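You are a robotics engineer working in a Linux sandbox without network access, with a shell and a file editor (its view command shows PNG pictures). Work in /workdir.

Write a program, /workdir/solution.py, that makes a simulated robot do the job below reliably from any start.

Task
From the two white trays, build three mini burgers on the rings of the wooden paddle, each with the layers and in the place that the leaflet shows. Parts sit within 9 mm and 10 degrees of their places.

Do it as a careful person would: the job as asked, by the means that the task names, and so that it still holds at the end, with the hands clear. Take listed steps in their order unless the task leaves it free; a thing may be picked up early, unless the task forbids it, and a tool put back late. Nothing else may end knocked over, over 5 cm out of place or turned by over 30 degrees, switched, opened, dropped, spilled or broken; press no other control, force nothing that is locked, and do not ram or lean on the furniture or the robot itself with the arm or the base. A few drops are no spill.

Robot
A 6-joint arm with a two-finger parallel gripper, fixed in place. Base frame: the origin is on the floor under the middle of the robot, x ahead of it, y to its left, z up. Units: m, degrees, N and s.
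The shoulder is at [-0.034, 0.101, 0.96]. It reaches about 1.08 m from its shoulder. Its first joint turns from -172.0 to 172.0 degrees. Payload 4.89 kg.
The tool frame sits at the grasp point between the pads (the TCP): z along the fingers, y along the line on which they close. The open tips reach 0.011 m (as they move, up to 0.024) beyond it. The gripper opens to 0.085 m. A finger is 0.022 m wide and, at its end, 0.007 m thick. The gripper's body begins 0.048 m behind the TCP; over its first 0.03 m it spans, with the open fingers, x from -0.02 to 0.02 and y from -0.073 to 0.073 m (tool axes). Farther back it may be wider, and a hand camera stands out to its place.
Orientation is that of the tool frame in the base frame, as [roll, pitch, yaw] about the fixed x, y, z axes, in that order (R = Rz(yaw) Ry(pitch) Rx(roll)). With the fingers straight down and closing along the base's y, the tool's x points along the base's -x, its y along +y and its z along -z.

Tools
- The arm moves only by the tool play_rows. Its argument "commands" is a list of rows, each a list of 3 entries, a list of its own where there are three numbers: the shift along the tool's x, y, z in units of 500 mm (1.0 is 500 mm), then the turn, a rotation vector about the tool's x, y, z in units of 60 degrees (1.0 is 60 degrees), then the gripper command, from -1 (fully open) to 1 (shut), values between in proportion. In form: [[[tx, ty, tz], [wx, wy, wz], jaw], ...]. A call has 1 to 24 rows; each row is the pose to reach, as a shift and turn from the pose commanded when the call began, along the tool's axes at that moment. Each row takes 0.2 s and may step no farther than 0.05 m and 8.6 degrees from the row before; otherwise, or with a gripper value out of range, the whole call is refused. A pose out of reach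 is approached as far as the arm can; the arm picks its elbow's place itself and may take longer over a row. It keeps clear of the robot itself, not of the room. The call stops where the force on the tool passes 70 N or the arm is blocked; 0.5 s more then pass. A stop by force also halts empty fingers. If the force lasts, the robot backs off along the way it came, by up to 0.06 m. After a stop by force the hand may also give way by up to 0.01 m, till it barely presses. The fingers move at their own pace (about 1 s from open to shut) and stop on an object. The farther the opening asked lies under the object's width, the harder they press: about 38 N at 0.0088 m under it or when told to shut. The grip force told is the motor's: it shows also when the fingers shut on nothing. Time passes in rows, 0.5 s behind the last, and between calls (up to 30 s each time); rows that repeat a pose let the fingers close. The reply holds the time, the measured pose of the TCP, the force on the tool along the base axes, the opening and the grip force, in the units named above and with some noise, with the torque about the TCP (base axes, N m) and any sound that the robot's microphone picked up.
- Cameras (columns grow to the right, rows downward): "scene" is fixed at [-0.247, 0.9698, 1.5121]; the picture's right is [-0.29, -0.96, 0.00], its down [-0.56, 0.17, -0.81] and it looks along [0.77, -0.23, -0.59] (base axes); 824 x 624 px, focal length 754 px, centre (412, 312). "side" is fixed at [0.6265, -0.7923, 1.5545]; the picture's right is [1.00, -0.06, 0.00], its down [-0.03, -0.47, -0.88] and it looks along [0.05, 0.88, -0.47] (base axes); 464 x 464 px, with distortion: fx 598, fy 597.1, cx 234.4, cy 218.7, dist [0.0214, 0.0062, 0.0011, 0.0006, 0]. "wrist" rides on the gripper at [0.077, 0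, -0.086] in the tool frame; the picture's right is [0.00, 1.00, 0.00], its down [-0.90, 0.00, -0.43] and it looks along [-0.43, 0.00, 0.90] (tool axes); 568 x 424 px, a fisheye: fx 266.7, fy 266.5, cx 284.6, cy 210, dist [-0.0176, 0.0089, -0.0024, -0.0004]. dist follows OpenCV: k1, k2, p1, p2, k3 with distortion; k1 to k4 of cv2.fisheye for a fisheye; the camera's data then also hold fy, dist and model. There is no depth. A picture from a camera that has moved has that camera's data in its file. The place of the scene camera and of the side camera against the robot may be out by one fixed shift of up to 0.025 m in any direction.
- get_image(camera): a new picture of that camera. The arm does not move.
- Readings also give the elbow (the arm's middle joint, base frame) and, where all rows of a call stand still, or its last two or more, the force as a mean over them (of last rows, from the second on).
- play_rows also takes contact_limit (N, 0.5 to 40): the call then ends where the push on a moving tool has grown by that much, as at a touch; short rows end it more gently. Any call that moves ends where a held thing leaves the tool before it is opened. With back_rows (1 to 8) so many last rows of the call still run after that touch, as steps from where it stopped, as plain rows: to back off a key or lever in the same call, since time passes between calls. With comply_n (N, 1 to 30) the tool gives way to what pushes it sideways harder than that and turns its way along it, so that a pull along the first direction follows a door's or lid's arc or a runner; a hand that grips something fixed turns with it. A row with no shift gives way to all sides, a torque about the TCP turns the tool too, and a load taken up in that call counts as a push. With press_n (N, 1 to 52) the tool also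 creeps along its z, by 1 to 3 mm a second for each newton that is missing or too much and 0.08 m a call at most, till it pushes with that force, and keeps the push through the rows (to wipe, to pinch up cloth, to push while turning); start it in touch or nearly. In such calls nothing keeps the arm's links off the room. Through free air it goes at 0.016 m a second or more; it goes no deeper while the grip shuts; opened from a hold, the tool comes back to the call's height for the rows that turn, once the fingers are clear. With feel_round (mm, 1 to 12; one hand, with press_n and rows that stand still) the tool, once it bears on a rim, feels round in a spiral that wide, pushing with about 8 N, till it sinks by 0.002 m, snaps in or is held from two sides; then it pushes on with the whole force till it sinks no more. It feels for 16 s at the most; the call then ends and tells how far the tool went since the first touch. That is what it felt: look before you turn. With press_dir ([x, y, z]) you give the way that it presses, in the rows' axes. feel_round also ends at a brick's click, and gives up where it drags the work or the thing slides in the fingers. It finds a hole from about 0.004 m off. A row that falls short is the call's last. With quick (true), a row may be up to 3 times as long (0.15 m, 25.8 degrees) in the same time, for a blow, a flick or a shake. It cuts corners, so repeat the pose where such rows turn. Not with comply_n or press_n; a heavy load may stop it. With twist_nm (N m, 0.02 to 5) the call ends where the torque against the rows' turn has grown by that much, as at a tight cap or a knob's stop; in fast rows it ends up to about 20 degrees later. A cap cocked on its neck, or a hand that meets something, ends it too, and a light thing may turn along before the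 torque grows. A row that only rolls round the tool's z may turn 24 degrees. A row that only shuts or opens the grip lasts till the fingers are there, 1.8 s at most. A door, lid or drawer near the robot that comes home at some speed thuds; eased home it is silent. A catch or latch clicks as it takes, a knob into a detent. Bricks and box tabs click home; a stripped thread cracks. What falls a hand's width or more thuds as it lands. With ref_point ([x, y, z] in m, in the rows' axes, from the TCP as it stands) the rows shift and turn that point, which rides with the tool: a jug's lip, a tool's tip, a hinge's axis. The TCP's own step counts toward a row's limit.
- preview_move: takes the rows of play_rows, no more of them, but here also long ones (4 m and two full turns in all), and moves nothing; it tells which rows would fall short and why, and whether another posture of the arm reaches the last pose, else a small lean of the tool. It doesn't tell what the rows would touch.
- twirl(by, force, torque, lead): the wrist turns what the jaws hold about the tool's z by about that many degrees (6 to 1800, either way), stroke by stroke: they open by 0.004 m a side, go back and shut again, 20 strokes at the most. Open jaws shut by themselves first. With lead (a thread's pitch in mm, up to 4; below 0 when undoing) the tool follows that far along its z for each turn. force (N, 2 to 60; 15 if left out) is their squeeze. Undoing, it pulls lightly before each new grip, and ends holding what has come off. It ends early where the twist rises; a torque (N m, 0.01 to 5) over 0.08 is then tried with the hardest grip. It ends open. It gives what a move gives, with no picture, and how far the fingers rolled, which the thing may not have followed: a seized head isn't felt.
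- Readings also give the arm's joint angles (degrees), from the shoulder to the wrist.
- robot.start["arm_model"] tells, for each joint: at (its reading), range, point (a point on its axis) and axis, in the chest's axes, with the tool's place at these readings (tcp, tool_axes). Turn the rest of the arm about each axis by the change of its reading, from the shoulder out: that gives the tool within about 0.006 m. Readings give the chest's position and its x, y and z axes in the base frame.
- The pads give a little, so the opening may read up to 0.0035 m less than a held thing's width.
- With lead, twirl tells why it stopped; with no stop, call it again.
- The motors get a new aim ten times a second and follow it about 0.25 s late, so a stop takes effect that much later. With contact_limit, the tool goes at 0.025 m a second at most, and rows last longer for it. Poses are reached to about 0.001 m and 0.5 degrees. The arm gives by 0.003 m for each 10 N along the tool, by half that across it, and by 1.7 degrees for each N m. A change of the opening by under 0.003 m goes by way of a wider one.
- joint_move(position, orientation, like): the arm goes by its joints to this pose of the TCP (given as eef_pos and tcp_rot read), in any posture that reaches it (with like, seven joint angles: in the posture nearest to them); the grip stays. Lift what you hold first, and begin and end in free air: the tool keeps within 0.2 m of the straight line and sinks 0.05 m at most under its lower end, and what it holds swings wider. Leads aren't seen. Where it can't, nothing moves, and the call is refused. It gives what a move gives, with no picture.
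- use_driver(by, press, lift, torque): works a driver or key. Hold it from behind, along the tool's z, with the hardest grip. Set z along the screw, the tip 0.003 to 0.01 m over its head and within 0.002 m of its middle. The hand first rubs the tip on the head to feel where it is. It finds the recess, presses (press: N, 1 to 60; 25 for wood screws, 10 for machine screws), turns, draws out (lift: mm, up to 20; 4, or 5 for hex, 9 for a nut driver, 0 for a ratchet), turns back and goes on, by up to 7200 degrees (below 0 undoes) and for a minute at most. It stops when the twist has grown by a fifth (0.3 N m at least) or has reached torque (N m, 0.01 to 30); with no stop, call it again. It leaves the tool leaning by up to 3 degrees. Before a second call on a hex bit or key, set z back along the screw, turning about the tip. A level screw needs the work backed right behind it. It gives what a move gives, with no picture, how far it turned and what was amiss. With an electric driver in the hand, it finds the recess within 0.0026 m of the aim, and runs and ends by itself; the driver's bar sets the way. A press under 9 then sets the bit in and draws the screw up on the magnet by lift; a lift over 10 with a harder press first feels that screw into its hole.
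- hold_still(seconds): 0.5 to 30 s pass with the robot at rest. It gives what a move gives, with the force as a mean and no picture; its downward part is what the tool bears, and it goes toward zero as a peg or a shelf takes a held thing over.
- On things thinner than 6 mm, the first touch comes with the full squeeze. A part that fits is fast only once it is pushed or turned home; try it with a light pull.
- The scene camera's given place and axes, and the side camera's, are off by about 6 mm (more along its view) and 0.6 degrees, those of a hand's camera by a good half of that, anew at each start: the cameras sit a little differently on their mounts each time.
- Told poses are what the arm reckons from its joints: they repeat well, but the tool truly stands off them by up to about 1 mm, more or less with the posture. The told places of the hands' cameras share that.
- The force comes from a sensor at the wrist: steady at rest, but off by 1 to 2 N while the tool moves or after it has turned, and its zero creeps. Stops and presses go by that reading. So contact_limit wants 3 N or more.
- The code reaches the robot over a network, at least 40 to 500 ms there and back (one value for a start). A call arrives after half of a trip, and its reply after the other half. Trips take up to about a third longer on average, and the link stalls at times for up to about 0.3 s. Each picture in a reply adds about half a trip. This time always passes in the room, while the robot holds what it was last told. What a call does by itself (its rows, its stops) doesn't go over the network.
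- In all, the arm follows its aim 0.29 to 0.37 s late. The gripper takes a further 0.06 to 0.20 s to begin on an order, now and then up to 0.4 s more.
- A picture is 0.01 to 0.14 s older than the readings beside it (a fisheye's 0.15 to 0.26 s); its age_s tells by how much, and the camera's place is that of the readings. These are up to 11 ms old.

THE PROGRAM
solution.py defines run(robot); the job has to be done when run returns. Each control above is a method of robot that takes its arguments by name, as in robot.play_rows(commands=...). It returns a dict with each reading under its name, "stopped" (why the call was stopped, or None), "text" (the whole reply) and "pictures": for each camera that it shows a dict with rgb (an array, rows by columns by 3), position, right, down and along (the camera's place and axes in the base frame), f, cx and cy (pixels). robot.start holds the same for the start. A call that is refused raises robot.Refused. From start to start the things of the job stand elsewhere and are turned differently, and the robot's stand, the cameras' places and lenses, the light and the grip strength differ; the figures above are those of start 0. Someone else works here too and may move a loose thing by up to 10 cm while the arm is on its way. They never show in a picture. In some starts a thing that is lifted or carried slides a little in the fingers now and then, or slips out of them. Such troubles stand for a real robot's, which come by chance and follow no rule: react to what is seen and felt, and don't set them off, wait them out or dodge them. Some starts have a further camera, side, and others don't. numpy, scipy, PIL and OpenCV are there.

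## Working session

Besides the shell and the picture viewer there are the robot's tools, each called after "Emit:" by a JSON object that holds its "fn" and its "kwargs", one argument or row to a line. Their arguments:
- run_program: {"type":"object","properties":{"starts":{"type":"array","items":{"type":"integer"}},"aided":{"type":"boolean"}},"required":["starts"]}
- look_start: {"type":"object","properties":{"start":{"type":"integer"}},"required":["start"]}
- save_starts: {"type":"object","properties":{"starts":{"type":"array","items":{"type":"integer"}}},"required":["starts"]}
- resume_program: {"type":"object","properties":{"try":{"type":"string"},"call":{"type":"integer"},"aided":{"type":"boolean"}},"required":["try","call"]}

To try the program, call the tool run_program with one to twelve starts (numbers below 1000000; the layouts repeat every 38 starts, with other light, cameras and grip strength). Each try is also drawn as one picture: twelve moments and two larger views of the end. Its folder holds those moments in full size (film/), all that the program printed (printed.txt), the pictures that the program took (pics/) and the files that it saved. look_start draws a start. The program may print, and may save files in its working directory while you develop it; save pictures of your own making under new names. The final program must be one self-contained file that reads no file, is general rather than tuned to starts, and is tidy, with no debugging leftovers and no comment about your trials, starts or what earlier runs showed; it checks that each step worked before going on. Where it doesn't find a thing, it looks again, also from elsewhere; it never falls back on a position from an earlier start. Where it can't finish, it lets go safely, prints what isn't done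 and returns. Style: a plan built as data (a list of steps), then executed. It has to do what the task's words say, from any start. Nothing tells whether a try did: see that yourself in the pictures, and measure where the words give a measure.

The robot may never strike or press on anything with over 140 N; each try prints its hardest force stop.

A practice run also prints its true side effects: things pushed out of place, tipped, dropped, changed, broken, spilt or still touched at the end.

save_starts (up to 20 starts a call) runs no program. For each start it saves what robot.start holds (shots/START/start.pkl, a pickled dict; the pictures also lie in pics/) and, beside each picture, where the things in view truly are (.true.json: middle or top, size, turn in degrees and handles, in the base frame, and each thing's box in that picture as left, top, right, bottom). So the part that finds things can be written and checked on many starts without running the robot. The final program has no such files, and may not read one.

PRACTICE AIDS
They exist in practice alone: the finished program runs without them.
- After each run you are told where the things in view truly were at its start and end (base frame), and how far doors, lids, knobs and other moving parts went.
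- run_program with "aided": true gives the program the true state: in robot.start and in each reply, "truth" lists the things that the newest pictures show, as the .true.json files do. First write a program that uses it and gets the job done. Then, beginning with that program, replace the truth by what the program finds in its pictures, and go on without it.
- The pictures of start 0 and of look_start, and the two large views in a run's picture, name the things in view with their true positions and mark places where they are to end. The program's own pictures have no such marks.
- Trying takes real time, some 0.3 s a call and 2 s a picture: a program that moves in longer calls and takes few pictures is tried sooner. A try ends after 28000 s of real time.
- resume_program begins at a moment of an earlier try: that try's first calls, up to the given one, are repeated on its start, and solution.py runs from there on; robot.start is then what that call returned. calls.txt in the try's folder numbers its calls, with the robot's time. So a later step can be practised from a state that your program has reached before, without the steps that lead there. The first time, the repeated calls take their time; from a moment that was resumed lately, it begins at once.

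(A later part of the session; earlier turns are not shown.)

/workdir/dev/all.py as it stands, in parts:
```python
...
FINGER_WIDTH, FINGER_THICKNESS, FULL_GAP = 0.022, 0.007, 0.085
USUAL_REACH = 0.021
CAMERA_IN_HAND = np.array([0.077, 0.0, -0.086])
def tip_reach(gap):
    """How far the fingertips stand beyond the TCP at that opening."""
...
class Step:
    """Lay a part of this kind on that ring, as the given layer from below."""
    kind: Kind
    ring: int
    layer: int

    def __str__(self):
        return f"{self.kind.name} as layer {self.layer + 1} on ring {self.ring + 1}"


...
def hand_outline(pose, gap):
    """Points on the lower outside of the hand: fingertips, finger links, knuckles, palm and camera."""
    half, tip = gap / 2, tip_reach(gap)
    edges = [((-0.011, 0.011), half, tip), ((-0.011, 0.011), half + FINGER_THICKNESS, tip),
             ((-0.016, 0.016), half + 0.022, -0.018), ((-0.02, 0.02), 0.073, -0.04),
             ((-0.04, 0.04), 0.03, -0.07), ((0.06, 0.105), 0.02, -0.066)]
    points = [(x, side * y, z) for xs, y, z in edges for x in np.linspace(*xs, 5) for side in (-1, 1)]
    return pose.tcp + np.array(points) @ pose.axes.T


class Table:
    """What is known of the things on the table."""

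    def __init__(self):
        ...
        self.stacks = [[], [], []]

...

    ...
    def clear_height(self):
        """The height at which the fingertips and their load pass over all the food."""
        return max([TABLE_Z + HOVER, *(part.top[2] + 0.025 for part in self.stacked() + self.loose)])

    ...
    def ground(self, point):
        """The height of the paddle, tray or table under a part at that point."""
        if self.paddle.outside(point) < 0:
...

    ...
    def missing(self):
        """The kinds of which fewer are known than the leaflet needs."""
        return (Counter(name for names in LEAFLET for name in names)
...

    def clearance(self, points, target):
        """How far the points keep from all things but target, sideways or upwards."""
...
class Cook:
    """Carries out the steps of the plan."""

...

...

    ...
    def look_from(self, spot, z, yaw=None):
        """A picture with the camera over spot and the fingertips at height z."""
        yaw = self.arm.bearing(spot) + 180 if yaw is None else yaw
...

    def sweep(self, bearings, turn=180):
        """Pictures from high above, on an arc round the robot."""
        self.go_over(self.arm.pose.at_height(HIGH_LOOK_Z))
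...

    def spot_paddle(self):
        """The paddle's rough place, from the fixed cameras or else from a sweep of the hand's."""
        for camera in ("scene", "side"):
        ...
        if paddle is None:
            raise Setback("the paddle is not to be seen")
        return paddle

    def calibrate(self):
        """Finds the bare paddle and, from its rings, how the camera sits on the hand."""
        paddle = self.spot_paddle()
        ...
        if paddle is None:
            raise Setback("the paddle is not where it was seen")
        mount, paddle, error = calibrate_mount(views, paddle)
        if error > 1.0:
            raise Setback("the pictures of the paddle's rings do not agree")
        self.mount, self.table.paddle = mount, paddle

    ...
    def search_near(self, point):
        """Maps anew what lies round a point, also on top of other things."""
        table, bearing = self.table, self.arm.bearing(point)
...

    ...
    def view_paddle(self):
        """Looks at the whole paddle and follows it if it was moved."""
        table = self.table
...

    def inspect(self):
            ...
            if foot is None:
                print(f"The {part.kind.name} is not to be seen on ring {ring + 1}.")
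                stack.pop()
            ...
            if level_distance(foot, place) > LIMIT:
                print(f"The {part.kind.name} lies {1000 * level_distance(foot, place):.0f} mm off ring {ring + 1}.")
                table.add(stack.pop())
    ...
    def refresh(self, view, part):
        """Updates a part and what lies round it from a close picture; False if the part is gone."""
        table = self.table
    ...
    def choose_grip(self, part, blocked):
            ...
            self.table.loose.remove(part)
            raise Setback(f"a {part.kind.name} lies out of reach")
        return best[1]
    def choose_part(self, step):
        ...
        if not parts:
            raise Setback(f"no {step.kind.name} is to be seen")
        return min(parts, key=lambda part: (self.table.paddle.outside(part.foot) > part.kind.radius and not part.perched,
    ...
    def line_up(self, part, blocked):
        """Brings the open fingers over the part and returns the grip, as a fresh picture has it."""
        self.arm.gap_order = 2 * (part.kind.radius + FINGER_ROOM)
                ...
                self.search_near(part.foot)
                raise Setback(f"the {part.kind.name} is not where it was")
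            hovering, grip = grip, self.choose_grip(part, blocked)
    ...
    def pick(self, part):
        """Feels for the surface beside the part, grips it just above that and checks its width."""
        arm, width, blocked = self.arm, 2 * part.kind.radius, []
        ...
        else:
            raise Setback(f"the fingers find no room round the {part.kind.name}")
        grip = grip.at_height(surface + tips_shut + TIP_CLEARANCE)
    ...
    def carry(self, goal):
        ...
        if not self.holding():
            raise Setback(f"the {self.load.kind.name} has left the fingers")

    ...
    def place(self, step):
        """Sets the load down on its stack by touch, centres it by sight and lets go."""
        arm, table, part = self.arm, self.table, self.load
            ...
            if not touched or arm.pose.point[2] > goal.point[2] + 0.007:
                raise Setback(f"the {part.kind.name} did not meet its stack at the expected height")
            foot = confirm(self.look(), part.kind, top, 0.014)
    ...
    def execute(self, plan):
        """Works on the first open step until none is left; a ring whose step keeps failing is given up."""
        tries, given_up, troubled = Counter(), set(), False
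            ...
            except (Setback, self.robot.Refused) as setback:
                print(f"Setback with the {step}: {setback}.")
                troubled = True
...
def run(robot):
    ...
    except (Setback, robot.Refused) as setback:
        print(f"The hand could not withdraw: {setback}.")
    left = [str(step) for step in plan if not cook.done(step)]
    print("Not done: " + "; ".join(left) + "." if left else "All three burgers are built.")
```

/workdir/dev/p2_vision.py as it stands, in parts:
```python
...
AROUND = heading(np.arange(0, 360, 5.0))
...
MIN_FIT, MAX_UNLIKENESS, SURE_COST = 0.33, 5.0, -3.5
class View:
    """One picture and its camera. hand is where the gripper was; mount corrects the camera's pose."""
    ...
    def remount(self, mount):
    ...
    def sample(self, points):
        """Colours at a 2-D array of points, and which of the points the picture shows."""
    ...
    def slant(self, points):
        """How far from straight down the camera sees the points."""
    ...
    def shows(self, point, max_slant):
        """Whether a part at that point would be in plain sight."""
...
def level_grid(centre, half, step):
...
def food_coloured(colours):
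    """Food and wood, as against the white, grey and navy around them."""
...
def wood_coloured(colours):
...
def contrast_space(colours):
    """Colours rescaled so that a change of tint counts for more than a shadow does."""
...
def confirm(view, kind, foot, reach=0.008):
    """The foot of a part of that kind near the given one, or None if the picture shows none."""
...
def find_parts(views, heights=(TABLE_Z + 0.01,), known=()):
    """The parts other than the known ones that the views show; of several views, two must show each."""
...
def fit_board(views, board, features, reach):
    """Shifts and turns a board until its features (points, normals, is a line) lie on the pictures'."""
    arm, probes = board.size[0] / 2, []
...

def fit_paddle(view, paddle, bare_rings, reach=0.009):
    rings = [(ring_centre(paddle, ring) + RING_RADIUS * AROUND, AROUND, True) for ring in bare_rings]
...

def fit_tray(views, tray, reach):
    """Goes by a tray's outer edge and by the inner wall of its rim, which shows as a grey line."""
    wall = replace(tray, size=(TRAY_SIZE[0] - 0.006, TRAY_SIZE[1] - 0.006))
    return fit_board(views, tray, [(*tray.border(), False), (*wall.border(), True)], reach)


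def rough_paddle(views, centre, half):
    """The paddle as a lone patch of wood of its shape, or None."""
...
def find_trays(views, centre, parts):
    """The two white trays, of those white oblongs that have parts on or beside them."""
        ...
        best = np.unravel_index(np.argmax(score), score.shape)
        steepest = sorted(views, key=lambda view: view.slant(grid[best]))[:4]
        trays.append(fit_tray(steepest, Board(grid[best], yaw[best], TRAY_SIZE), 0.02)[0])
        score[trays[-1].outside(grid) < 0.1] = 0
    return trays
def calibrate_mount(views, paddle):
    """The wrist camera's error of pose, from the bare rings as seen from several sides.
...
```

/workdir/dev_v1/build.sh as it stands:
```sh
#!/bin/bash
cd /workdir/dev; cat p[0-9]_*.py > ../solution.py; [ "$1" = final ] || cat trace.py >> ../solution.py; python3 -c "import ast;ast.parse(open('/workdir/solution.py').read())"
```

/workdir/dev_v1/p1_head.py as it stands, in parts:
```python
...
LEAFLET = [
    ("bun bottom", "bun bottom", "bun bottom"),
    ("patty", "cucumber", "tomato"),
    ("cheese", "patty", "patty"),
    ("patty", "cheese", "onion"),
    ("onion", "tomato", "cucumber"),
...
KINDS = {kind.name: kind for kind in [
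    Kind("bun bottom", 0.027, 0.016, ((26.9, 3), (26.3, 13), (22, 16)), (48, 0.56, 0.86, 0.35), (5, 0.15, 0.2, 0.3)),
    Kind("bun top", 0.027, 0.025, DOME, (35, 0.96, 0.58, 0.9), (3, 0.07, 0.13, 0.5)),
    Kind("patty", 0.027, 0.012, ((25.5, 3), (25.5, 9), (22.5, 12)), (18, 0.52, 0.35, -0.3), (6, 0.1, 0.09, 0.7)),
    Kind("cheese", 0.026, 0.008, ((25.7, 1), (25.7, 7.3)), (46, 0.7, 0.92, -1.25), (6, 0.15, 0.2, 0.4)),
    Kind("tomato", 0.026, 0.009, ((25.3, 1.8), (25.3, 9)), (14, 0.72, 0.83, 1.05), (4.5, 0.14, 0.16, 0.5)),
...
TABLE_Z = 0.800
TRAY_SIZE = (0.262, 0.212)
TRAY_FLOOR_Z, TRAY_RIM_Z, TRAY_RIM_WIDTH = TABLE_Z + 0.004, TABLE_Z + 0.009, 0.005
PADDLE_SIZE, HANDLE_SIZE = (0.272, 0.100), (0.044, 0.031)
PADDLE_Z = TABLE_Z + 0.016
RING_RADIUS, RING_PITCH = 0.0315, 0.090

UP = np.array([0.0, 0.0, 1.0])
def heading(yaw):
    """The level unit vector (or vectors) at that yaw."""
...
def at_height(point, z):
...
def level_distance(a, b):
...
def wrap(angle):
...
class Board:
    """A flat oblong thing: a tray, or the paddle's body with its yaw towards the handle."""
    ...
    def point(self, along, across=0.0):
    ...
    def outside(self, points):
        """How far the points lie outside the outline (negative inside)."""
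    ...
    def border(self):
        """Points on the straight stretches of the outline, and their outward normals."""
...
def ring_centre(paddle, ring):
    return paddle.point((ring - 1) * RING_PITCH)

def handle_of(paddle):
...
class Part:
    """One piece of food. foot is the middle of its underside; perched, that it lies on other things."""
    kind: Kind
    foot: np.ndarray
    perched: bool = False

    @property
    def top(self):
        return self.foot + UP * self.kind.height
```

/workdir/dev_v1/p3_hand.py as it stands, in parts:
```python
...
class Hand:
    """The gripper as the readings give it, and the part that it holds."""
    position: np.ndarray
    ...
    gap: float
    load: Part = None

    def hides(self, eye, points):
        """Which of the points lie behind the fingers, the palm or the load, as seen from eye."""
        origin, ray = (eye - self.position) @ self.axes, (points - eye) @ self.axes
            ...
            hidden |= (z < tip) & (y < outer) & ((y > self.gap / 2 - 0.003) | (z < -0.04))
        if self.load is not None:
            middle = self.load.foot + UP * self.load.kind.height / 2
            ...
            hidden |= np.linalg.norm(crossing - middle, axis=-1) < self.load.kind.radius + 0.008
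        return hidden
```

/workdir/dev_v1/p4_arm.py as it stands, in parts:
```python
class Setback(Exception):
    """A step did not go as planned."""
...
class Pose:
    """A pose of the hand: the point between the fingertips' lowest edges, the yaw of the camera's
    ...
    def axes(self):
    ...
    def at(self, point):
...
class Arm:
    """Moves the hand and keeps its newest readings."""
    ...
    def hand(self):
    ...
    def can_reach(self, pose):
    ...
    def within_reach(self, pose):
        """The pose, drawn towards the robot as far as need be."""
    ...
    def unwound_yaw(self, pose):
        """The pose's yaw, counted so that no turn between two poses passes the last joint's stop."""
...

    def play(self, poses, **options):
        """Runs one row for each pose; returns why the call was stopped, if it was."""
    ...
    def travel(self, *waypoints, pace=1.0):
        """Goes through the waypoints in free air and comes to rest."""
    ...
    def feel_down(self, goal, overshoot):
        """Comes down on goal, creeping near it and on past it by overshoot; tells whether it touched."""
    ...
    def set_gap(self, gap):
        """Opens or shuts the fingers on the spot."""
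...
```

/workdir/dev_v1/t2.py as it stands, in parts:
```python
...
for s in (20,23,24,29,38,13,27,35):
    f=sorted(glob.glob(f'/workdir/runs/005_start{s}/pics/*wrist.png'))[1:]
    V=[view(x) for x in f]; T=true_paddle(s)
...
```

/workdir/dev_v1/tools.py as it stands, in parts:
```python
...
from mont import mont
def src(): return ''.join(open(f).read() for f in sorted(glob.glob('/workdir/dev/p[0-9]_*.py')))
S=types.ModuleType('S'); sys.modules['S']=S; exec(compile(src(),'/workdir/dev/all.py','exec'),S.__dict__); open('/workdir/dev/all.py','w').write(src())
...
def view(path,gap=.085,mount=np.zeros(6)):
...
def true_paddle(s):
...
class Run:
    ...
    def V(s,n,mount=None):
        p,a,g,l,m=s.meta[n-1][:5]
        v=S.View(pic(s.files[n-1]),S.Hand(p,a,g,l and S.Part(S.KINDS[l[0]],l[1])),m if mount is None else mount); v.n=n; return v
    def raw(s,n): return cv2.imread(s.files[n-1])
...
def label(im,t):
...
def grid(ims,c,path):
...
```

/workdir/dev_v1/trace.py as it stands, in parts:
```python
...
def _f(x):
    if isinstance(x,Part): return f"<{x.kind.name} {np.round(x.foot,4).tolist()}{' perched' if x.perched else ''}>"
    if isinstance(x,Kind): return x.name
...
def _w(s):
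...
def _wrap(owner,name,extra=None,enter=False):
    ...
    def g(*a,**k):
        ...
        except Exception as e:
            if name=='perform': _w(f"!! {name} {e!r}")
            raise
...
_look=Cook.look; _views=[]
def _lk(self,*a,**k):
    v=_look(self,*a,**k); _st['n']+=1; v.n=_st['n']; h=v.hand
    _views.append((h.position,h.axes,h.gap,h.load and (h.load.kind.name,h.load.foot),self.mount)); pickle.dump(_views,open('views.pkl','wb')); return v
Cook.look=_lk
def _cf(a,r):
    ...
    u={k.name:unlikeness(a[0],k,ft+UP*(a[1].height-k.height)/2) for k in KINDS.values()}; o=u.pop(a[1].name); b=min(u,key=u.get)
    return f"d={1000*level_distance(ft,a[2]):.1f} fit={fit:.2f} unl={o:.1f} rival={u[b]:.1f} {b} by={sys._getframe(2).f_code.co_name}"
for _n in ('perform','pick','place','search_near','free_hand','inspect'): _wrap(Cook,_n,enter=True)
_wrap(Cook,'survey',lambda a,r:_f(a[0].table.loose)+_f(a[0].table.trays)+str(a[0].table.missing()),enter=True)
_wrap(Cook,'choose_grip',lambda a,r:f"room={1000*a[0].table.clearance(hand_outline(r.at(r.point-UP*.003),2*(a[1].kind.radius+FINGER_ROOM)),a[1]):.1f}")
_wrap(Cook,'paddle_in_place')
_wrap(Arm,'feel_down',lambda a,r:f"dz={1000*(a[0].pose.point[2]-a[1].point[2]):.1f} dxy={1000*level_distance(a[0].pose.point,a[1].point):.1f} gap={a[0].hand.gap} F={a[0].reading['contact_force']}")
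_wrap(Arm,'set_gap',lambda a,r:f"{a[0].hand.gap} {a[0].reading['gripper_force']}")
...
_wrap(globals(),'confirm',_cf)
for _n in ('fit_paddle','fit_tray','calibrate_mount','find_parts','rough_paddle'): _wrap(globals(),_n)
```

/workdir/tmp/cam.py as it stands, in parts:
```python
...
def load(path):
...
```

View /workdir/tmp/m1.png

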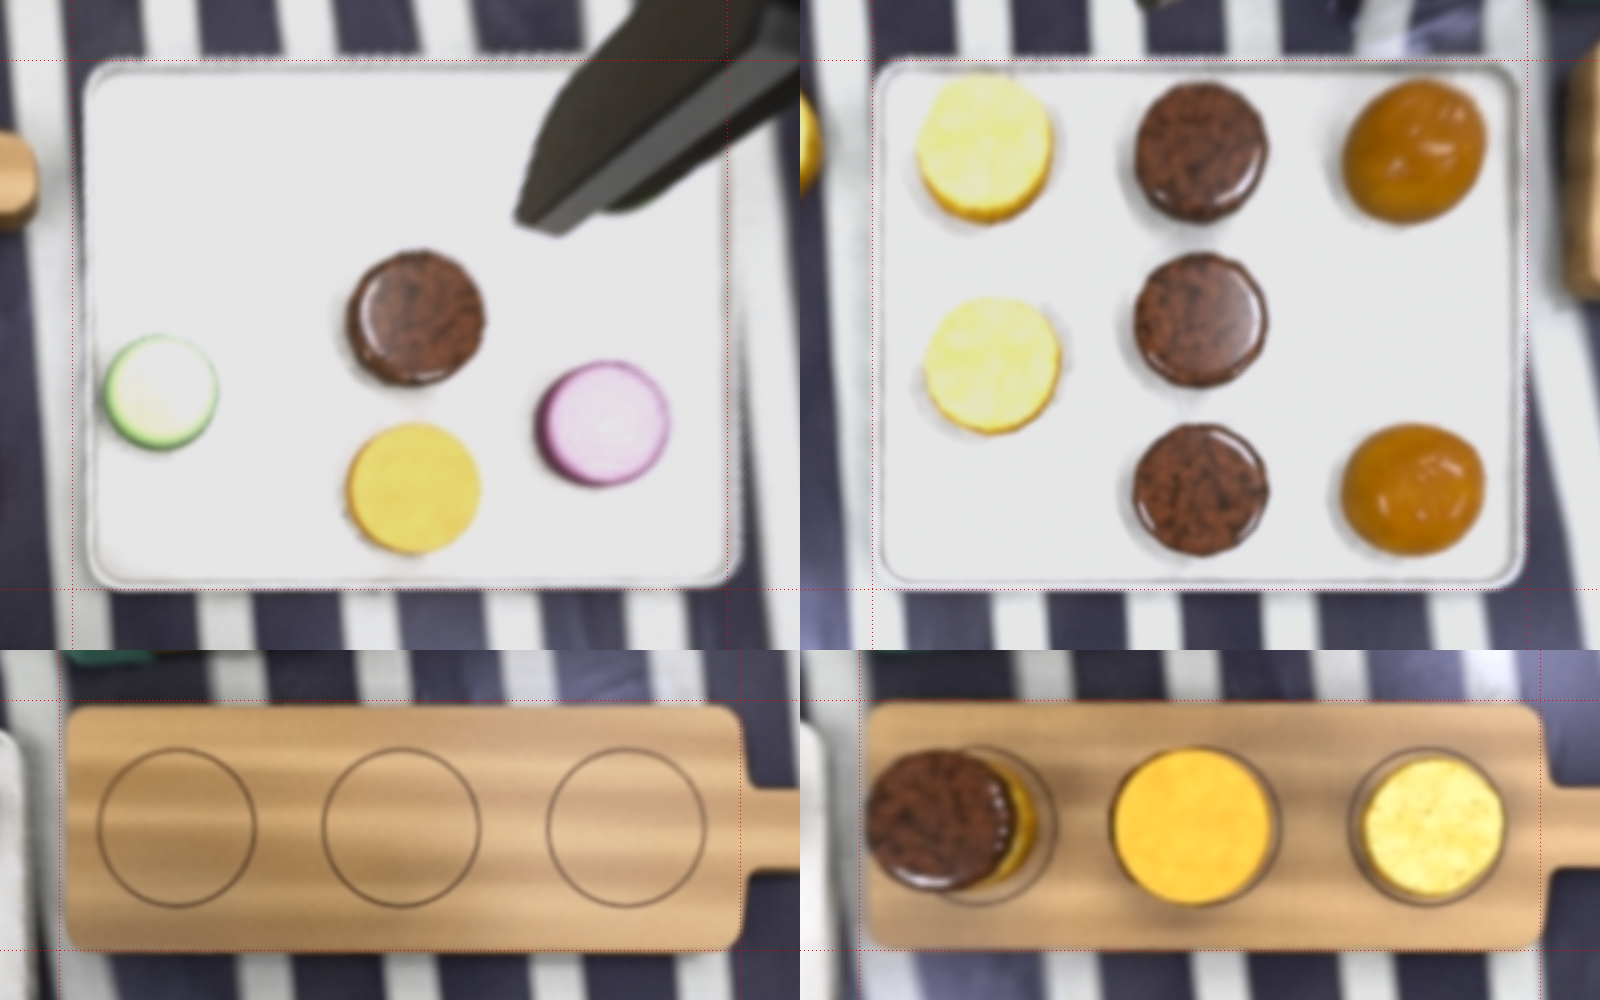

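```bash
cd /workdir; python3 - <<'EOF'
def edit(p,*pairs):
    s=open(p).read()
    for a,b in pairs:
        assert s.count(a)==1,(s.count(a),a); s=s.replace(a,b)
    open(p,'w').write(s)
open('dev/ed.py','w').write('''def edit(p,*pairs):
    p='/workdir/dev/'+p; s=open(p).read()
    for a,b in pairs:
        assert s.count(a)==1,(s.count(a),a); s=s.replace(a,b)
    open(p,'w').write(s)
''')
edit('dev/p1_head.py',("(0.272, 0.100), (0.044, 0.031)","(0.271, 0.099), (0.044, 0.032)"),
("RING_RADIUS, RING_PITCH = 0.0315, 0.090","RING_RADIUS, RINGS_ALONG = 0.0315, (-0.0915, -0.0015, 0.0885)"),
("paddle.point((ring - 1) * RING_PITCH)","paddle.point(RINGS_ALONG[ring])"),
('''        return self.foot + UP * self.kind.height
''','''        return self.foot + UP * self.kind.height

    def overlaps(self, other):
        return level_distance(self.foot, other.foot) < self.kind.radius + other.kind.radius - 0.004

    def hides(self, eye, points, margin):
        """Which of the points, all lower than the part, lie behind it as seen from eye."""
        crossings = [eye + (points - eye) * ((z - eye[2]) / (points[..., 2:] - eye[2])) for z in (self.foot[2], self.top[2])]
        return np.linalg.norm((crossings - self.foot)[..., :2], axis=-1).min(axis=0) < self.kind.radius + margin
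'''))
edit('dev/tools.py',("-.022*","-.0205*"),("S.Hand(p,a,g,l and S.Part(S.KINDS[l[0]],l[1]))","S.Hand(p,a,g)"))
s=open('dev/p2_vision.py').read(); a=s.index('def fit_paddle'); b=s.index('def fit_tray')
s=s[:a]+'''def fit_paddle(view, paddle, covers=(), reach=0.009):
    """Goes by what the covering parts leave in sight of the paddle's outline and rings."""
    features = []
    for points, normals, line in [(*paddle.border(), False),
                                  *((ring_centre(paddle, ring) + RING_RADIUS * AROUND, AROUND, True) for ring in range(3))]:
        free = np.ones(len(points), bool)
        for part in covers:
            free &= ~part.hides(view.position, points, 0.002)
        if free.any():
            features.append((points[free], normals[free], line))
    return fit_board([view], paddle, features, reach)


def confirm_paddle(view, paddle, covers):
    """The paddle as the picture shows it near the given place, or None if it is not there."""
    paddle, fit = fit_paddle(view, paddle, covers)
    points, normals = paddle.border()
    colours, seen = view.sample(points - normals * np.array([0.004, 0.008, 0.012])[:, None, None])
    return paddle if fit > MIN_FIT and food_coloured(colours)[seen].sum() > 0.8 * seen.sum() else None


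'''+s[b:]
open('dev/p2_vision.py','w').write(s)
s=open('dev/p3_hand.py').read(); a=s.index('        if self.load is not None'); b=s.index('        return hidden')
s=s[:a]+s[b:]; s=s.replace("    load: Part = None\n","").replace(", and the part that it holds.",".").replace("the fingers, the palm or the load","the fingers or the palm")
open('dev/p3_hand.py','w').write(s)
EOF
cat > tmp/a.py <<'EOF'
import sys; sys.path.insert(0,'/workdir/dev')
from tools import *
sets=[]
for s in (20,23,24,29,38,13,27,35):
    f=sorted(glob.glob(f'/workdir/runs/005_start{s}/pics/*wrist.png'))[1:]
    V=[view(x) for x in f]; T=true_paddle(s)
    m,b,e=S.calibrate_mount(V[:4],S.rough_paddle(V[1:2],T.centre,.3))
    for v in V: v.remount(m)
    sets.append((s,V))
r=Run('006_start0'); sets.append((0,[r.V(n) for n in range(6,17)]))
probe0=S.probe
def pale(view,points,normals,reach,line=False,kind=None):
    count=round(reach/S.PROBE_STEP); steps=np.arange(-count,count+1)*S.PROBE_STEP
    c,seen=view.sample(points[:,None]+normals[:,None]*steps[:,None]); im=S.contrast_space(c)
    ch=S.ndimage.black_tophat(im[...,0],size=(1,15),mode='nearest')
    return seen*(c.min(-1)>.45)*ch/(ch+EPS),seen
for s,V in sets:
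    S.probe=probe0
    P=S.find_parts(V); T=true_paddle(s); ft=S.fit_tray; S.fit_tray=lambda v,t,r:(t,0); R=S.find_trays(V,T.centre,P); S.fit_tray=ft
    R.sort(key=lambda t:t.centre[0]); out=[]
    def al(t): return round(1000*(t.centre-T.centre)@S.heading(-45))
    out.append([al(t) for t in R])
    for EPS,probe in ((0,probe0),(.04,pale),(.015,pale)):
        S.probe=probe; o=[]
        for t in R:
            W=sorted(V,key=lambda v:np.linalg.norm(v.position-t.centre))[:3]
            wall=S.replace(t,size=(.255,.205)); b,f=S.fit_board(W,t,[(*wall.border(),True)],.015); o+=[al(b),round(f,2)]
        out.append(o)
    print(s,out)
EOF
python3 tmp/a.py
```

```text
Traceback (most recent call last):
  File "/workdir/tmp/a.py", line 7, in <module>
    m,b,e=S.calibrate_mount(V[:4],S.rough_paddle(V[1:2],T.centre,.3))
          ~~~~~~~~~~~~~~~~~^^^^^^^^^^^^^^^^^^^^^^^^^^^^^^^^^^^^^^^^^^
  File "/workdir/dev/all.py", line 519, in calibrate_mount
    seen_as, _ = fit_paddle(view, paddle, range(3), 0.015)
                 ~~~~~~~~~~^^^^^^^^^^^^^^^^^^^^^^^^^^^^^^^
  File "/workdir/dev/all.py", line 458, in fit_paddle
    free &= ~part.hides(view.position, points, 0.002)
             ^^^^^^^^^^
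AttributeError: 'int' object has no attribute 'hides'
```

```bash
cd /workdir; sed -i 's/fit_paddle(view, paddle, range(3), 0.015)/fit_paddle(view, paddle, reach=0.015)/' dev/p2_vision.py; python3 tmp/a.py
```

```text
20 [[-286, 334], [-285, 0.53, 330, 0.5], [-285, 0.52, 336, 0.49], [-285, 0.68, 336, 0.66]]
23 [[-288, 331], [-289, 0.4, 331, 0.49], [-289, 0.4, 331, 0.48], [-289, 0.58, 331, 0.68]]
24 [[-291, 331], [-290, 0.56, 331, 0.6], [-290, 0.56, 331, 0.6], [-290, 0.73, 331, 0.78]]
29 [[-291, 331], [-290, 0.67, 330, 0.62], [-290, 0.67, 330, 0.62], [-290, 0.84, 330, 0.79]]
38 [[-286, 331], [-287, 0.6, 325, 0.49], [-287, 0.6, 325, 0.5], [-287, 0.78, 330, 0.66]]
13 [[-294, 328], [-290, 0.47, 331, 0.54], [-290, 0.47, 331, 0.52], [-290, 0.64, 331, 0.72]]
27 [[-291, 325], [-289, 0.64, 326, 0.64], [-289, 0.63, 326, 0.64], [-290, 0.8, 326, 0.8]]
35 [[-291, 328], [-292, 0.53, 329, 0.55], [-292, 0.52, 329, 0.55], [-292, 0.72, 328, 0.74]]
0 [[-288, 328], [-289, 0.58, 334, 0.36], [-289, 0.58, 323, 0.27], [-288, 0.78, 323, 0.36]]
```

```bash
cd /workdir/dev; python3 - <<'EOF'
from ed import edit
edit('p2_vision.py',
('''def fit_tray(views, tray, reach):
    """Goes by a tray's outer edge and by the inner wall of its rim, which shows as a grey line."""
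    wall = replace(tray, size=(TRAY_SIZE[0] - 0.006, TRAY_SIZE[1] - 0.006))
    return fit_board(views, tray, [(*tray.border(), False), (*wall.border(), True)], reach)
''','''def fit_tray(views, tray):
    """Goes by the inner wall of the rim, which close pictures show as a grey line."""
    wall = replace(tray, size=(TRAY_SIZE[0] - 0.007, TRAY_SIZE[1] - 0.007))
    closest = sorted(views, key=lambda view: np.linalg.norm(view.position - tray.centre))[:3]
    return fit_board(closest, tray, [(*wall.border(), True)], 0.003)[0]
'''),
('''        steepest = sorted(views, key=lambda view: view.slant(grid[best]))[:4]
        trays.append(fit_tray(steepest, Board(grid[best], yaw[best], TRAY_SIZE), 0.02)[0])
''','''        trays.append(fit_tray(views, Board(grid[best], yaw[best], TRAY_SIZE)))
'''))
EOF
cat > p5_job.py <<'EOF'
# ------------------------------------------------------------------------------------- the job

HIGH_LOOK_Z, LOW_LOOK_Z = TABLE_Z + 0.34, TABLE_Z + 0.16
HOVER = 0.06            # fingertips over a part's foot while it is looked at
FINGER_ROOM = 0.005     # between each open finger and the part
SQUEEZE = 0.0065        # the opening asked for, under the part's width
TIP_CLEARANCE = 0.001   # between the shut fingertips and what the part lies on
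AIM = 0.0025            # a part farther off its ring than this is centred before it is let go
LIMIT = 0.005           # a part that ends farther off its ring than this is laid again
TRIES_PER_STEP, TRIES_PER_STRAY = 14, 3


@dataclass(frozen=True)
class Step:
    """Lay a part of this kind on that ring, as the given layer from below."""
    kind: Kind
    ring: int
    layer: int

    def __str__(self):
        return f"{self.kind.name} as layer {self.layer + 1} on ring {self.ring + 1}"


def make_plan():
    return [Step(KINDS[name], ring, layer) for layer, names in enumerate(LEAFLET) for ring, name in enumerate(names)]


def hand_outline(pose, gap):
    """Points on the lower outside of the hand: fingertips, finger links, knuckles, palm and camera."""
    half, tip = gap / 2, tip_reach(gap)
    edges = [((-0.011, 0.011), half, tip), ((-0.011, 0.011), half + FINGER_THICKNESS, tip),
             ((-0.016, 0.016), half + 0.022, -0.018), ((-0.02, 0.02), 0.073, -0.04),
             ((-0.04, 0.04), 0.03, -0.07), ((0.06, 0.105), 0.02, -0.066)]
    points = [(x, side * y, z) for xs, y, z in edges for x in np.linspace(*xs, 5) for side in (-1, 1)]
    return pose.tcp + np.array(points) @ pose.axes.T


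def tips_lower(gap, lean):
    """How far under a pose's point the fingertips stand at that opening."""
    return (tip_reach(gap) - USUAL_REACH) * np.cos(np.radians(lean))


class Table:
    """What is known of the things on the table."""

    def __init__(self):
        self.paddle, self.trays, self.loose = None, [], []
        self.stacks = [[], [], []]
        self.vacated = []

    def stack_top(self, ring):
        return ring_centre(self.paddle, ring) + UP * sum(part.kind.height for part in self.stacks[ring])

    def stacked(self):
        return [part for stack in self.stacks for part in stack]

    def parts(self):
        return self.loose + self.stacked()

    def clear_height(self):
        """The height at which the fingertips and their load pass over all the food."""
        return max([TABLE_Z + HOVER, *(part.top[2] + 0.015 for part in self.parts())])

    def move_paddle(self, paddle):
        for ring, stack in enumerate(self.stacks):
            for part in stack:
                part.foot = part.foot + ring_centre(paddle, ring) - ring_centre(self.paddle, ring)
        self.paddle = paddle

    def ground(self, point):
        """The height of the paddle, tray or table under a part at that point."""
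        if self.paddle.outside(point) < 0:
            return PADDLE_Z
        return TRAY_FLOOR_Z if any(tray.outside(point) < 0 for tray in self.trays) else TABLE_Z

    def add(self, part):
        """Enters a loose part, set on the known surface that its measured height points to."""
        ground = self.ground(part.foot)
        levels = [ground, *(other.top[2] for other in self.parts() if level_distance(other.foot, part.foot) < other.kind.radius)]
        level = min(levels, key=lambda z: abs(z - part.foot[2]))
        if part.foot[2] < level + 0.006:
            part.foot = at_height(part.foot, level)
        part.perched = part.foot[2] > ground
        part.astray = (part.foot[2] > ground + 0.008 or self.paddle.outside(part.foot) < part.kind.radius - 0.004
                       or any(part.overlaps(other) for other in self.loose))
        self.loose.append(part)

    def free_spots(self):
        """The places that parts were taken from and that are still empty."""
        return [spot for spot in self.vacated if self.paddle.outside(spot) > 0.03
                and all(level_distance(spot, part.foot) > 0.058 for part in self.loose)]

    def missing(self):
        """The kinds of which fewer are known than the leaflet needs."""
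        return Counter(name for names in LEAFLET for name in names) - Counter(part.kind.name for part in self.parts())

    def room(self, pose, target):
        """How far the hand, open round target, keeps from all other things, sideways or upwards."""
        points = hand_outline(pose.at(target.foot - UP * 0.003), 2 * (target.kind.radius + FINGER_ROOM))
        gaps = [(np.linalg.norm((points - part.foot)[:, :2], axis=1) - part.kind.radius, part.top[2])
                for part in self.parts() if part is not target]
        gaps += [(np.abs(tray.outside(points) + TRAY_RIM_WIDTH / 2) - TRAY_RIM_WIDTH / 2, TRAY_RIM_Z) for tray in self.trays]
        gaps += [(board.outside(points), PADDLE_Z) for board in (self.paddle, handle_of(self.paddle))]
        return min((np.maximum(aside, points[:, 2] - top).min() for aside, top in gaps if top > target.foot[2] + 0.002),
                   default=np.inf)


class Cook:
    """Carries out the steps of the plan."""

    def __init__(self, robot):
        self.robot, self.arm, self.table = robot, Arm(robot), Table()
        self.mount = np.zeros(6)
        self.load = self.grip = None
        self.doubted_steps, self.stray_tries = set(), Counter()

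    # Looking

    def look(self):
        return View(self.robot.get_image(camera="wrist")["pictures"]["wrist"], self.arm.hand, self.mount)

    def go_over(self, pose):
        """Takes the empty hand to a pose above the food; it rises first if low, and makes wide turns upright."""
        arm, clear = self.arm, self.table.clear_height()
        now, pose = arm.pose, arm.within_reach(pose)
        route = [end.at_height(clear) for end in (now, pose) if end.point[2] < clear - 0.003]
        if pose.lean and arm.turn_to(pose) > 120:
            route.append(Pose(at_height(pose.point, max(pose.point[2], clear)), pose.yaw))
        arm.travel(*route, pose)

    def look_from(self, spot, z, yaw=None):
        """A picture with the camera over spot and the fingertips at height z."""
        yaw = self.arm.bearing(spot) + 180 if yaw is None else yaw
        self.go_over(Pose(at_height(spot, z) - CAMERA_IN_HAND[0] * heading(yaw), yaw))
        return self.look()

    def sweep(self, bearings, turn=180):
        """Pictures from high above, on an arc round the robot."""
        self.go_over(self.arm.pose.at_height(HIGH_LOOK_Z))
        here = self.arm.bearing(self.arm.pose.point)
        if abs(here - bearings[-1]) < abs(here - bearings[0]):
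            bearings = bearings[::-1]
        return [self.look_from(self.arm.pivot + 0.8 * heading(bearing), HIGH_LOOK_Z, bearing + turn) for bearing in bearings]

    def spot_paddle(self):
        """The paddle's rough place, from the fixed cameras or else from a sweep of the hand's."""
        for camera in ("scene", "side"):
            if camera in self.robot.start["pictures"]:
                paddle = rough_paddle([View(self.robot.get_image(camera=camera)["pictures"][camera])], self.arm.pivot, 1.1)
                if paddle and level_distance(paddle.centre, self.arm.pivot) < 1.0:
                    paddle = rough_paddle(self.sweep([self.arm.bearing(paddle.centre)]), paddle.centre, 0.4)
                    if paddle:
                        return paddle
        paddle = rough_paddle(self.sweep(np.arange(-100.0, 101, 25)), self.arm.pivot, 1.1)
        if paddle is None:
            raise Setback("the paddle is not to be seen")
        return paddle

    def calibrate(self):
        """Finds the bare paddle and, from its rings, how the camera sits on the hand."""
        paddle = self.spot_paddle()
        inward = self.arm.bearing(paddle.centre) + 180
        views = [self.look_from(paddle.centre + 0.03 * heading(inward + turn), PADDLE_Z + height, inward + turn)
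                 for turn, height in ((0, 0.2), (90, 0.09), (0, 0.11), (-90, 0.09))]
        paddle = rough_paddle(views[2:], paddle.centre, 0.35)
        if paddle is None:
            raise Setback("the paddle is not where it was seen")
        mount, paddle, error = calibrate_mount(views, paddle)
        if error > 1.0:
            raise Setback("the pictures of the paddle's rings do not agree")
        self.mount, self.table.paddle = mount, paddle

    def survey(self):
        """Maps the loose parts and the trays from high up, then from closer; more widely if parts are missing."""
        table, views = self.table, []
        middle = self.arm.bearing(table.paddle.centre)
        self.arm.gap_order = FULL_GAP
        for bearings, turn in ((np.arange(-36, 37, 18), 180), (np.arange(-60, 61, 15), 90)):
            views += self.sweep(middle + bearings, turn)
            spots = [part.foot for part in find_parts(views, known=table.stacked())]
            spots += [tray.point(along, across) for tray in table.trays for along in (-0.09, 0.09) for across in (-0.06, 0.06)]
            here = self.arm.pose.point
            for spot in sorted(spots, key=lambda spot: level_distance(spot, here)):
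                if not any(view.position[2] < HIGH_LOOK_Z and view.shows(spot, 33) for view in views):
                    views.append(self.look_from(spot - 0.07 * heading(self.arm.bearing(spot)), LOW_LOOK_Z))
            parts = find_parts(views, known=table.stacked())
            if parts and len(table.trays) < 2:
                table.trays = find_trays(views, table.paddle.centre, parts)
            table.loose = []
            for part in sorted(parts, key=lambda part: part.foot[2]):
                table.add(part)
            if not table.missing():
                return

    def search_near(self, point):
        """Maps anew what lies round a point, also on top of other things."""
        table, bearing = self.table, self.arm.bearing(point)
        self.arm.gap_order = FULL_GAP
        z = max(LOW_LOOK_Z, table.clear_height() + 0.07)
        views = [self.look_from(point - back * heading(bearing) + aside * heading(bearing + 90), z, bearing + 180)
                 for back, aside in ((0.05, -0.07), (0.1, 0.0), (0.05, 0.07))]
        parts = find_parts(views, np.arange(TABLE_Z + 0.01, table.clear_height() + 0.01, 0.022), known=table.stacked())

        def still_counts(old):
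            if any(part.kind is old.kind and np.linalg.norm(part.foot - old.foot) < 0.008 for part in parts):
                return False
            covered = any(part.overlaps(old) and part.foot[2] > old.foot[2] + 0.002 for part in parts)
            return covered or sum(view.shows(old.foot, 35) for view in views) < 2

        table.loose = [old for old in table.loose if still_counts(old)]
        for part in sorted(parts, key=lambda part: part.foot[2]):
            table.add(part)

    def along_paddle(self, pose):
        """The two turns of the pose in which the fingers close across the paddle, the handier first."""
        return sorted((replace(pose, yaw=self.table.paddle.yaw + turn) for turn in (0, 180)),
                      key=lambda turned: (not self.arm.can_reach(turned), self.arm.turn_to(turned)))

    def view_paddle(self):
        """Looks at the whole paddle and follows it if it was moved."""
        table = self.table
        for height in (0.11, 0.22, 0.11, 0.22, 0.11):
            pose = self.along_paddle(Pose(at_height(table.paddle.centre, table.clear_height() + height), 0.0))[0]
            view = self.look_from(pose.point + 0.055 * heading(pose.yaw), pose.point[2], pose.yaw)
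            paddle = confirm_paddle(view, table.paddle, table.stacked())
            if paddle and level_distance(paddle.centre, table.paddle.centre) < 0.004:
                table.move_paddle(paddle)
                return view
            paddle = rough_paddle([view], table.paddle.centre, 0.32)
            if paddle:
                paddle.yaw = table.paddle.yaw + wrap(2 * (paddle.yaw - table.paddle.yaw)) / 2
                table.move_paddle(confirm_paddle(view, paddle, ()) or table.paddle)
        raise Setback("the paddle is not to be seen")

    def check_stack(self, view, ring):
        """Checks a stack's top part; one that is off its place or gone counts as not laid."""
        table, stack = self.table, self.table.stacks[ring]
        part = stack[-1]
        place = table.stack_top(ring) - UP * part.kind.height
        foot = confirm(view, part.kind, place, 0.012)
        if foot is None or level_distance(foot, place) > 0.7 * LIMIT:
            view = self.look_from(place, table.clear_height() + 0.03, self.arm.pose.yaw)
            foot = confirm(view, part.kind, place, 0.022)
        if foot is not None:
            part.foot = foot
            if level_distance(foot, place) > LIMIT:
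                print(f"The {part.kind.name} lies {1000 * level_distance(foot, place):.0f} mm off ring {ring + 1}.")
                table.add(stack.pop())
            return
        print(f"The {part.kind.name} is not to be seen on ring {ring + 1}.")
        colours, _ = view.sample(level_grid(ring_centre(table.paddle, ring), 0.02, 0.002))
        left = [layer + 1 for layer, lower in enumerate(stack[:-1]) if confirm(view, lower.kind, lower.foot) is not None]
        if left or wood_coloured(colours).mean() > 0.7:
            del stack[max(left, default=0):]
        self.search_near(place)

    def inspect(self):
        """Checks the paddle, and the stacks that no stray part covers."""
        view = self.view_paddle()
        for ring, stack in enumerate(self.table.stacks):
            if stack and not any(part.perched and part.overlaps(stack[-1]) for part in self.table.loose):
                self.check_stack(view, ring)

    def refresh(self, view, part):
        """Updates a part and what lies round it from a close picture; False if the part is gone."""
        table = self.table
        foot = confirm(view, part.kind, part.foot, 0.014)
        if foot is None:
            return False
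        part.foot = foot
        for other in table.loose:
            if other is not part and view.shows(other.foot, 40):
                foot = confirm(view, other.kind, other.foot)
                other.foot = other.foot if foot is None else foot
        for newcomer in find_parts([view], known=table.parts()):
            if table.paddle.outside(newcomer.foot) > 0.025 and not any(map(newcomer.overlaps, table.loose)):
                table.add(Part(newcomer.kind, at_height(newcomer.foot, TABLE_Z)))
        return True

    # Handling

    def rate_grip(self, pose, part):
        """Rewards room for the fingers; counts against leaning, turning and a camera that juts out behind."""
        room = self.table.room(pose, part)
        behind = (pose.tcp + pose.axes @ CAMERA_IN_HAND - part.foot) @ heading(self.arm.bearing(self.table.paddle.centre))
        return (3000 * min(room, 0.002) + 500 * min(room, 0.012) - 0.15 * pose.lean
                - 0.01 * self.arm.turn_to(pose) - 300 * max(behind - 0.035, 0))

    def grips(self, foot, leans):
        """The poses within reach at that place; a leaning hand points away from the robot."""
        arm = self.arm
        poses = [Pose(foot, yaw, lean) for lean in leans for yaw in np.arange(0, 360, 5.0)
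                 if lean == 0 or abs(wrap(yaw - arm.bearing(foot))) < 100]
        return [pose for pose in poses if arm.can_reach(pose) and arm.can_reach(pose.at(foot + UP * HOVER))]

    def choose_grip(self, part, blocked):
        """The best grip on the part, away from the yaws at which the fingers have met something."""
        poses = self.grips(part.foot, (0, 15, 24, 32, 40, 48))
        if not poses:
            self.table.loose.remove(part)
            raise Setback(f"a {part.kind.name} lies out of reach")
        return max(poses, key=lambda pose: self.rate_grip(pose, part)
                   - 30 * sum(abs(wrap(2 * (pose.yaw - yaw))) < 50 for yaw in blocked))

    def choose_part(self, step):
        """The nearest loose part of the step's kind."""
        if not any(part.kind is step.kind for part in self.table.loose):
            self.survey()
        parts = [part for part in self.table.loose if part.kind is step.kind]
        if not parts:
            raise Setback(f"no {step.kind.name} is to be seen")
        return min(parts, key=lambda part: level_distance(part.foot, self.table.stack_top(step.ring)))

    def line_up(self, part, blocked):
        """Brings the open fingers over the part and returns the grip, as a fresh picture has it."""
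        self.arm.gap_order = 2 * (part.kind.radius + FINGER_ROOM)
        grip = self.choose_grip(part, blocked)
        for _ in range(3):
            self.go_over(grip.at(part.foot + UP * HOVER))
            if not self.refresh(self.look(), part):
                self.table.loose.remove(part)
                self.search_near(part.foot)
                raise Setback(f"the {part.kind.name} is not where it was")
            hovering, grip = grip, self.choose_grip(part, blocked)
            if abs(wrap(grip.yaw - hovering.yaw)) <= 5 and grip.lean == hovering.lean:
                return grip
        return hovering.at(part.foot)

    def pick(self, part):
        """Feels for the surface beside the part, grips it just above that and checks its width."""
        arm, width, blocked = self.arm, 2 * part.kind.radius, []
        for allowance in (0.0025, 0.0025, 0.0045, 0.0065):
            grip = self.line_up(part, blocked)
            when_open, when_shut = tips_lower(arm.hand.gap, grip.lean), tips_lower(width, grip.lean) + TIP_CLEARANCE
            if part.perched:
                touched = arm.feel_down(grip.at(part.foot + UP * when_shut), 0.0)
            else:
                touched = arm.feel_down(grip.at(part.foot + UP * when_open), 0.008)
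            surface = arm.pose.point[2] - when_open if touched else part.foot[2]
            if surface < part.foot[2] + allowance:
                break
            blocked.append(grip.yaw)
        else:
            raise Setback(f"the fingers find no room round the {part.kind.name}")
        arm.travel(grip.at_height(surface + when_shut))
        arm.set_gap(width - SQUEEZE)
        self.table.loose.remove(part)
        self.load, self.grip = part, grip
        if not -0.0035 < arm.hand.gap - width < 0.0025:
            gap = arm.hand.gap
            self.let_go()
            self.search_near(part.foot)
            raise Setback(f"the fingers shut to {1000 * gap:.0f} mm where the {part.kind.name} was")
        if not part.astray:
            self.table.vacated.append(part.foot)

    def holding(self):
        return self.load is not None and self.arm.hand.gap > 2 * self.load.kind.radius - SQUEEZE + 0.0015

    def check_hold(self):
        if not self.holding():
            raise Setback(f"the {self.load.kind.name} has left the fingers")

    def carry(self, goal):
        """Lifts the load and takes it over goal, in front of other stacks rather than over them."""
        table, paddle, now = self.table, self.table.paddle, self.arm.pose
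        z = max(table.clear_height(), goal.point[2] + 0.02, now.point[2])
        front = 0.08 * np.sign((self.arm.pivot - paddle.centre) @ heading(paddle.yaw + 90))
        start, end = ((pose.point - paddle.centre) @ heading(paddle.yaw) for pose in (now, goal))
        turn = self.arm.unwound_yaw(goal) - self.arm.unwound_yaw(now)
        passed = [along for along, stack in zip(RINGS_ALONG, table.stacks)
                  if stack and min(start, end) + 0.04 < along < max(start, end) - 0.04]
        detour = [Pose(paddle.point(along, front), now.yaw + turn * (along - start) / (end - start), goal.lean)
                  for along in sorted(passed, key=lambda along: abs(along - start))]
        self.arm.travel(*(pose.at_height(z) for pose in (now, *detour, goal)), pace=0.7)
        self.check_hold()

    def set_down(self, goal, overshoot):
        """Lowers the load's foot to goal's point; returns how far over that it touched, or None."""
        goal = goal.at(goal.point + UP * (tips_lower(2 * self.load.kind.radius, goal.lean) + TIP_CLEARANCE))
        touched = self.arm.feel_down(goal, overshoot)
        self.check_hold()
        return self.arm.pose.point[2] - goal.point[2] if touched else None

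    def let_go(self):
        self.arm.set_gap(2 * (self.load.kind.radius + FINGER_ROOM))
        self.load = None
        self.arm.travel(self.arm.pose.at(self.arm.pose.point + UP * 0.04), pace=0.5)

    def place(self, step):
        """Sets the load down on its stack by touch, centres it by sight and lets go."""
        arm, table, part = self.arm, self.table, self.load
        top = table.stack_top(step.ring)
        goal = max(self.along_paddle(self.grip.at(top)), key=lambda pose: min(table.room(pose, Part(part.kind, top)), 0.002))
        self.carry(goal)
        if step not in self.doubted_steps:
            paddle = confirm_paddle(self.look(), table.paddle, [*table.stacked(), Part(part.kind, arm.pose.point)])
            if paddle is None or level_distance(ring_centre(paddle, step.ring), top) > LIMIT:
                self.doubted_steps.add(step)
                raise Setback("the paddle does not show where it was")
        for corrections_left in (2, 1, 0):
            height = self.set_down(goal, 0.006)
            if height is None or not -0.004 < height < 0.0075:
                raise Setback(f"the {part.kind.name} did not meet its stack at the expected height")
            foot = confirm(self.look(), part.kind, top, 0.014)
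            if foot is None or level_distance(foot, top) < AIM or not corrections_left:
                break
            goal = goal.at(at_height(arm.pose.point + 0.85 * (top - foot), top[2]))
            arm.travel(arm.pose.at(arm.pose.point + UP * 0.004), goal.at_height(arm.pose.point[2] + 0.004))
        self.let_go()
        table.stacks[step.ring].append(Part(part.kind, top))

    def free_hand(self):
        """Sets a load down on a free spot, or looks where it went if it has left the fingers."""
        if self.load is None:
            return
        arm, kind = self.arm, self.load.kind
        if not self.holding():
            spot = arm.pose.point
            self.let_go()
            self.search_near(spot)
            return
        spots = sorted(self.table.free_spots(), key=lambda spot: level_distance(spot, arm.pose.point))[:4]
        poses = [pose for spot in spots for pose in self.grips(spot, [self.grip.lean]) if not pose.lean or arm.turn_to(pose) < 120]
        goal = max(poses, key=lambda pose: self.rate_grip(pose, Part(kind, pose.point)), default=self.grip)
        self.carry(goal)
        self.set_down(goal, 0.015)
        self.let_go()
        self.table.add(Part(kind, goal.point))

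    # The plan

    def strays(self):
        """The loose parts that lie on the paddle or on other food, the topmost first."""
        return sorted((part for part in self.table.loose if part.astray and self.stray_tries[part.kind] < TRIES_PER_STRAY),
                      key=lambda part: -part.foot[2])

    def tidy_up(self):
        """Empties the hand, takes a stray part to a free spot and checks the stacks."""
        self.free_hand()
        for part in self.strays()[:1]:
            self.stray_tries[part.kind] += 1
            self.pick(part)
            self.stray_tries.clear()
            self.free_hand()
        self.inspect()

    def perform(self, step):
        self.pick(self.choose_part(step))
        self.place(step)
        self.inspect()

    def done(self, step):
        return len(self.table.stacks[step.ring]) > step.layer

    def execute(self, plan):
        """Works on the first open step until none is left; a ring whose step keeps failing is given up."""
        tries, given_up, troubled = Counter(), set(), False
        while step := next((step for step in plan if not self.done(step) and step.ring not in given_up), None):
            tries[step] += 1
            if tries[step] == TRIES_PER_STEP:
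                given_up.add(step.ring)
            try:
                if self.table.paddle is None:
                    self.calibrate()
                elif troubled or self.strays():
                    self.tidy_up()
                else:
                    self.perform(step)
                troubled = False
            except (Setback, self.robot.Refused) as setback:
                print(f"Setback with the {step}: {setback}.")
                troubled = True

    def withdraw(self):
        self.free_hand()
        self.arm.gap_order = FULL_GAP
        bearing = self.arm.bearing(self.arm.pose.point)
        self.go_over(Pose(at_height(self.arm.pivot + 0.55 * heading(bearing), HIGH_LOOK_Z), bearing + 180))


def run(robot):
    plan, cook = make_plan(), Cook(robot)
    cook.execute(plan)
    try:
        cook.withdraw()
    except (Setback, robot.Refused) as setback:
        print(f"The hand could not withdraw: {setback}.")
    left = [str(step) for step in plan if not cook.done(step)]
    print("Not done: " + "; ".join(left) + "." if left else "All three burgers are built.")
EOF
python3 - <<'EOF'
from ed import edit
edit('p1_head.py',('''    """One piece of food. foot is the middle of its underside; perched, that it lies on other things."""''',
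'''    """One piece of food; foot is the middle of its underside.

    It is perched if the fingers would find no ground beside it, and astray if it lies on the paddle
    or on other food without belonging there.
    """'''),("    perched: bool = False\n","    perched: bool = False\n    astray: bool = False\n"))
edit('p4_arm.py',('''    def play(self''','''    def turn_to(self, pose):
        return abs(self.unwound_yaw(pose) - self.unwound_yaw(self.pose))

    def play(self'''))
edit('trace.py',
("{' perched' if x.perched else ''}>","{' perched' if x.perched else ''}{' astray' if x.astray else ''}>"),
("h.load and (h.load.kind.name,h.load.foot),self.mount))","self.load and (self.load.kind.name,self.arm.pose.point),self.mount,_st.get('truth'),[(p.kind.name,p.foot) for p in self.table.stacked()],self.table.paddle and (self.table.paddle.centre,self.table.paddle.yaw)))"),
("    v=_look(self,*a,**k);","    rep=self.robot.get_image(camera='wrist'); _st['truth']=rep.get('truth'); v=View(rep['pictures']['wrist'],self.arm.hand,self.mount);"),
('''    return f"d={1000''','''    tr=_st.get('truth'); tr=tr.get('things',[]) if isinstance(tr,dict) else tr or []; e=''
    tr=[t for t in tr if isinstance(t,dict) and a[1].name in t.get('name','') and 'centre' in t and np.linalg.norm(np.array(t['centre'])-ft)<.025]
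    if tr: e=f"err={1000*min(level_distance(t['centre'],ft) for t in tr):.1f} "
    return e+f"d={1000'''),
("'free_hand','inspect')","'free_hand','inspect','tidy_up')"),("if name=='perform'","if name in('perform','tidy_up')"),
("clearance(hand_outline(r.at(r.point-UP*.003),2*(a[1].kind.radius+FINGER_ROOM)),a[1])","room(r,a[1])"),
("_wrap(Cook,'paddle_in_place')\n",""),
("for _n in ('fit_paddle',","""_cp=confirm_paddle
def confirm_paddle(v,p,c):
    r=_cp(v,p,c); b,fit=fit_paddle(v,p,c); pts,nn=b.border(); col,seen=v.sample(pts-nn*np.array([.004,.008,.012])[:,None,None])
    _w(f"  confirm_paddle {_f(v)} {r is not None} {_f(b)} d={1000*level_distance(b.centre,p.centre):.1f} fit={fit:.2f} wood={food_coloured(col)[seen].sum()/max(seen.sum(),1):.2f} by={sys._getframe(1).f_code.co_name}"); return r
for _n in ("""))
EOF
./build.sh
```

```text
(no output)
```

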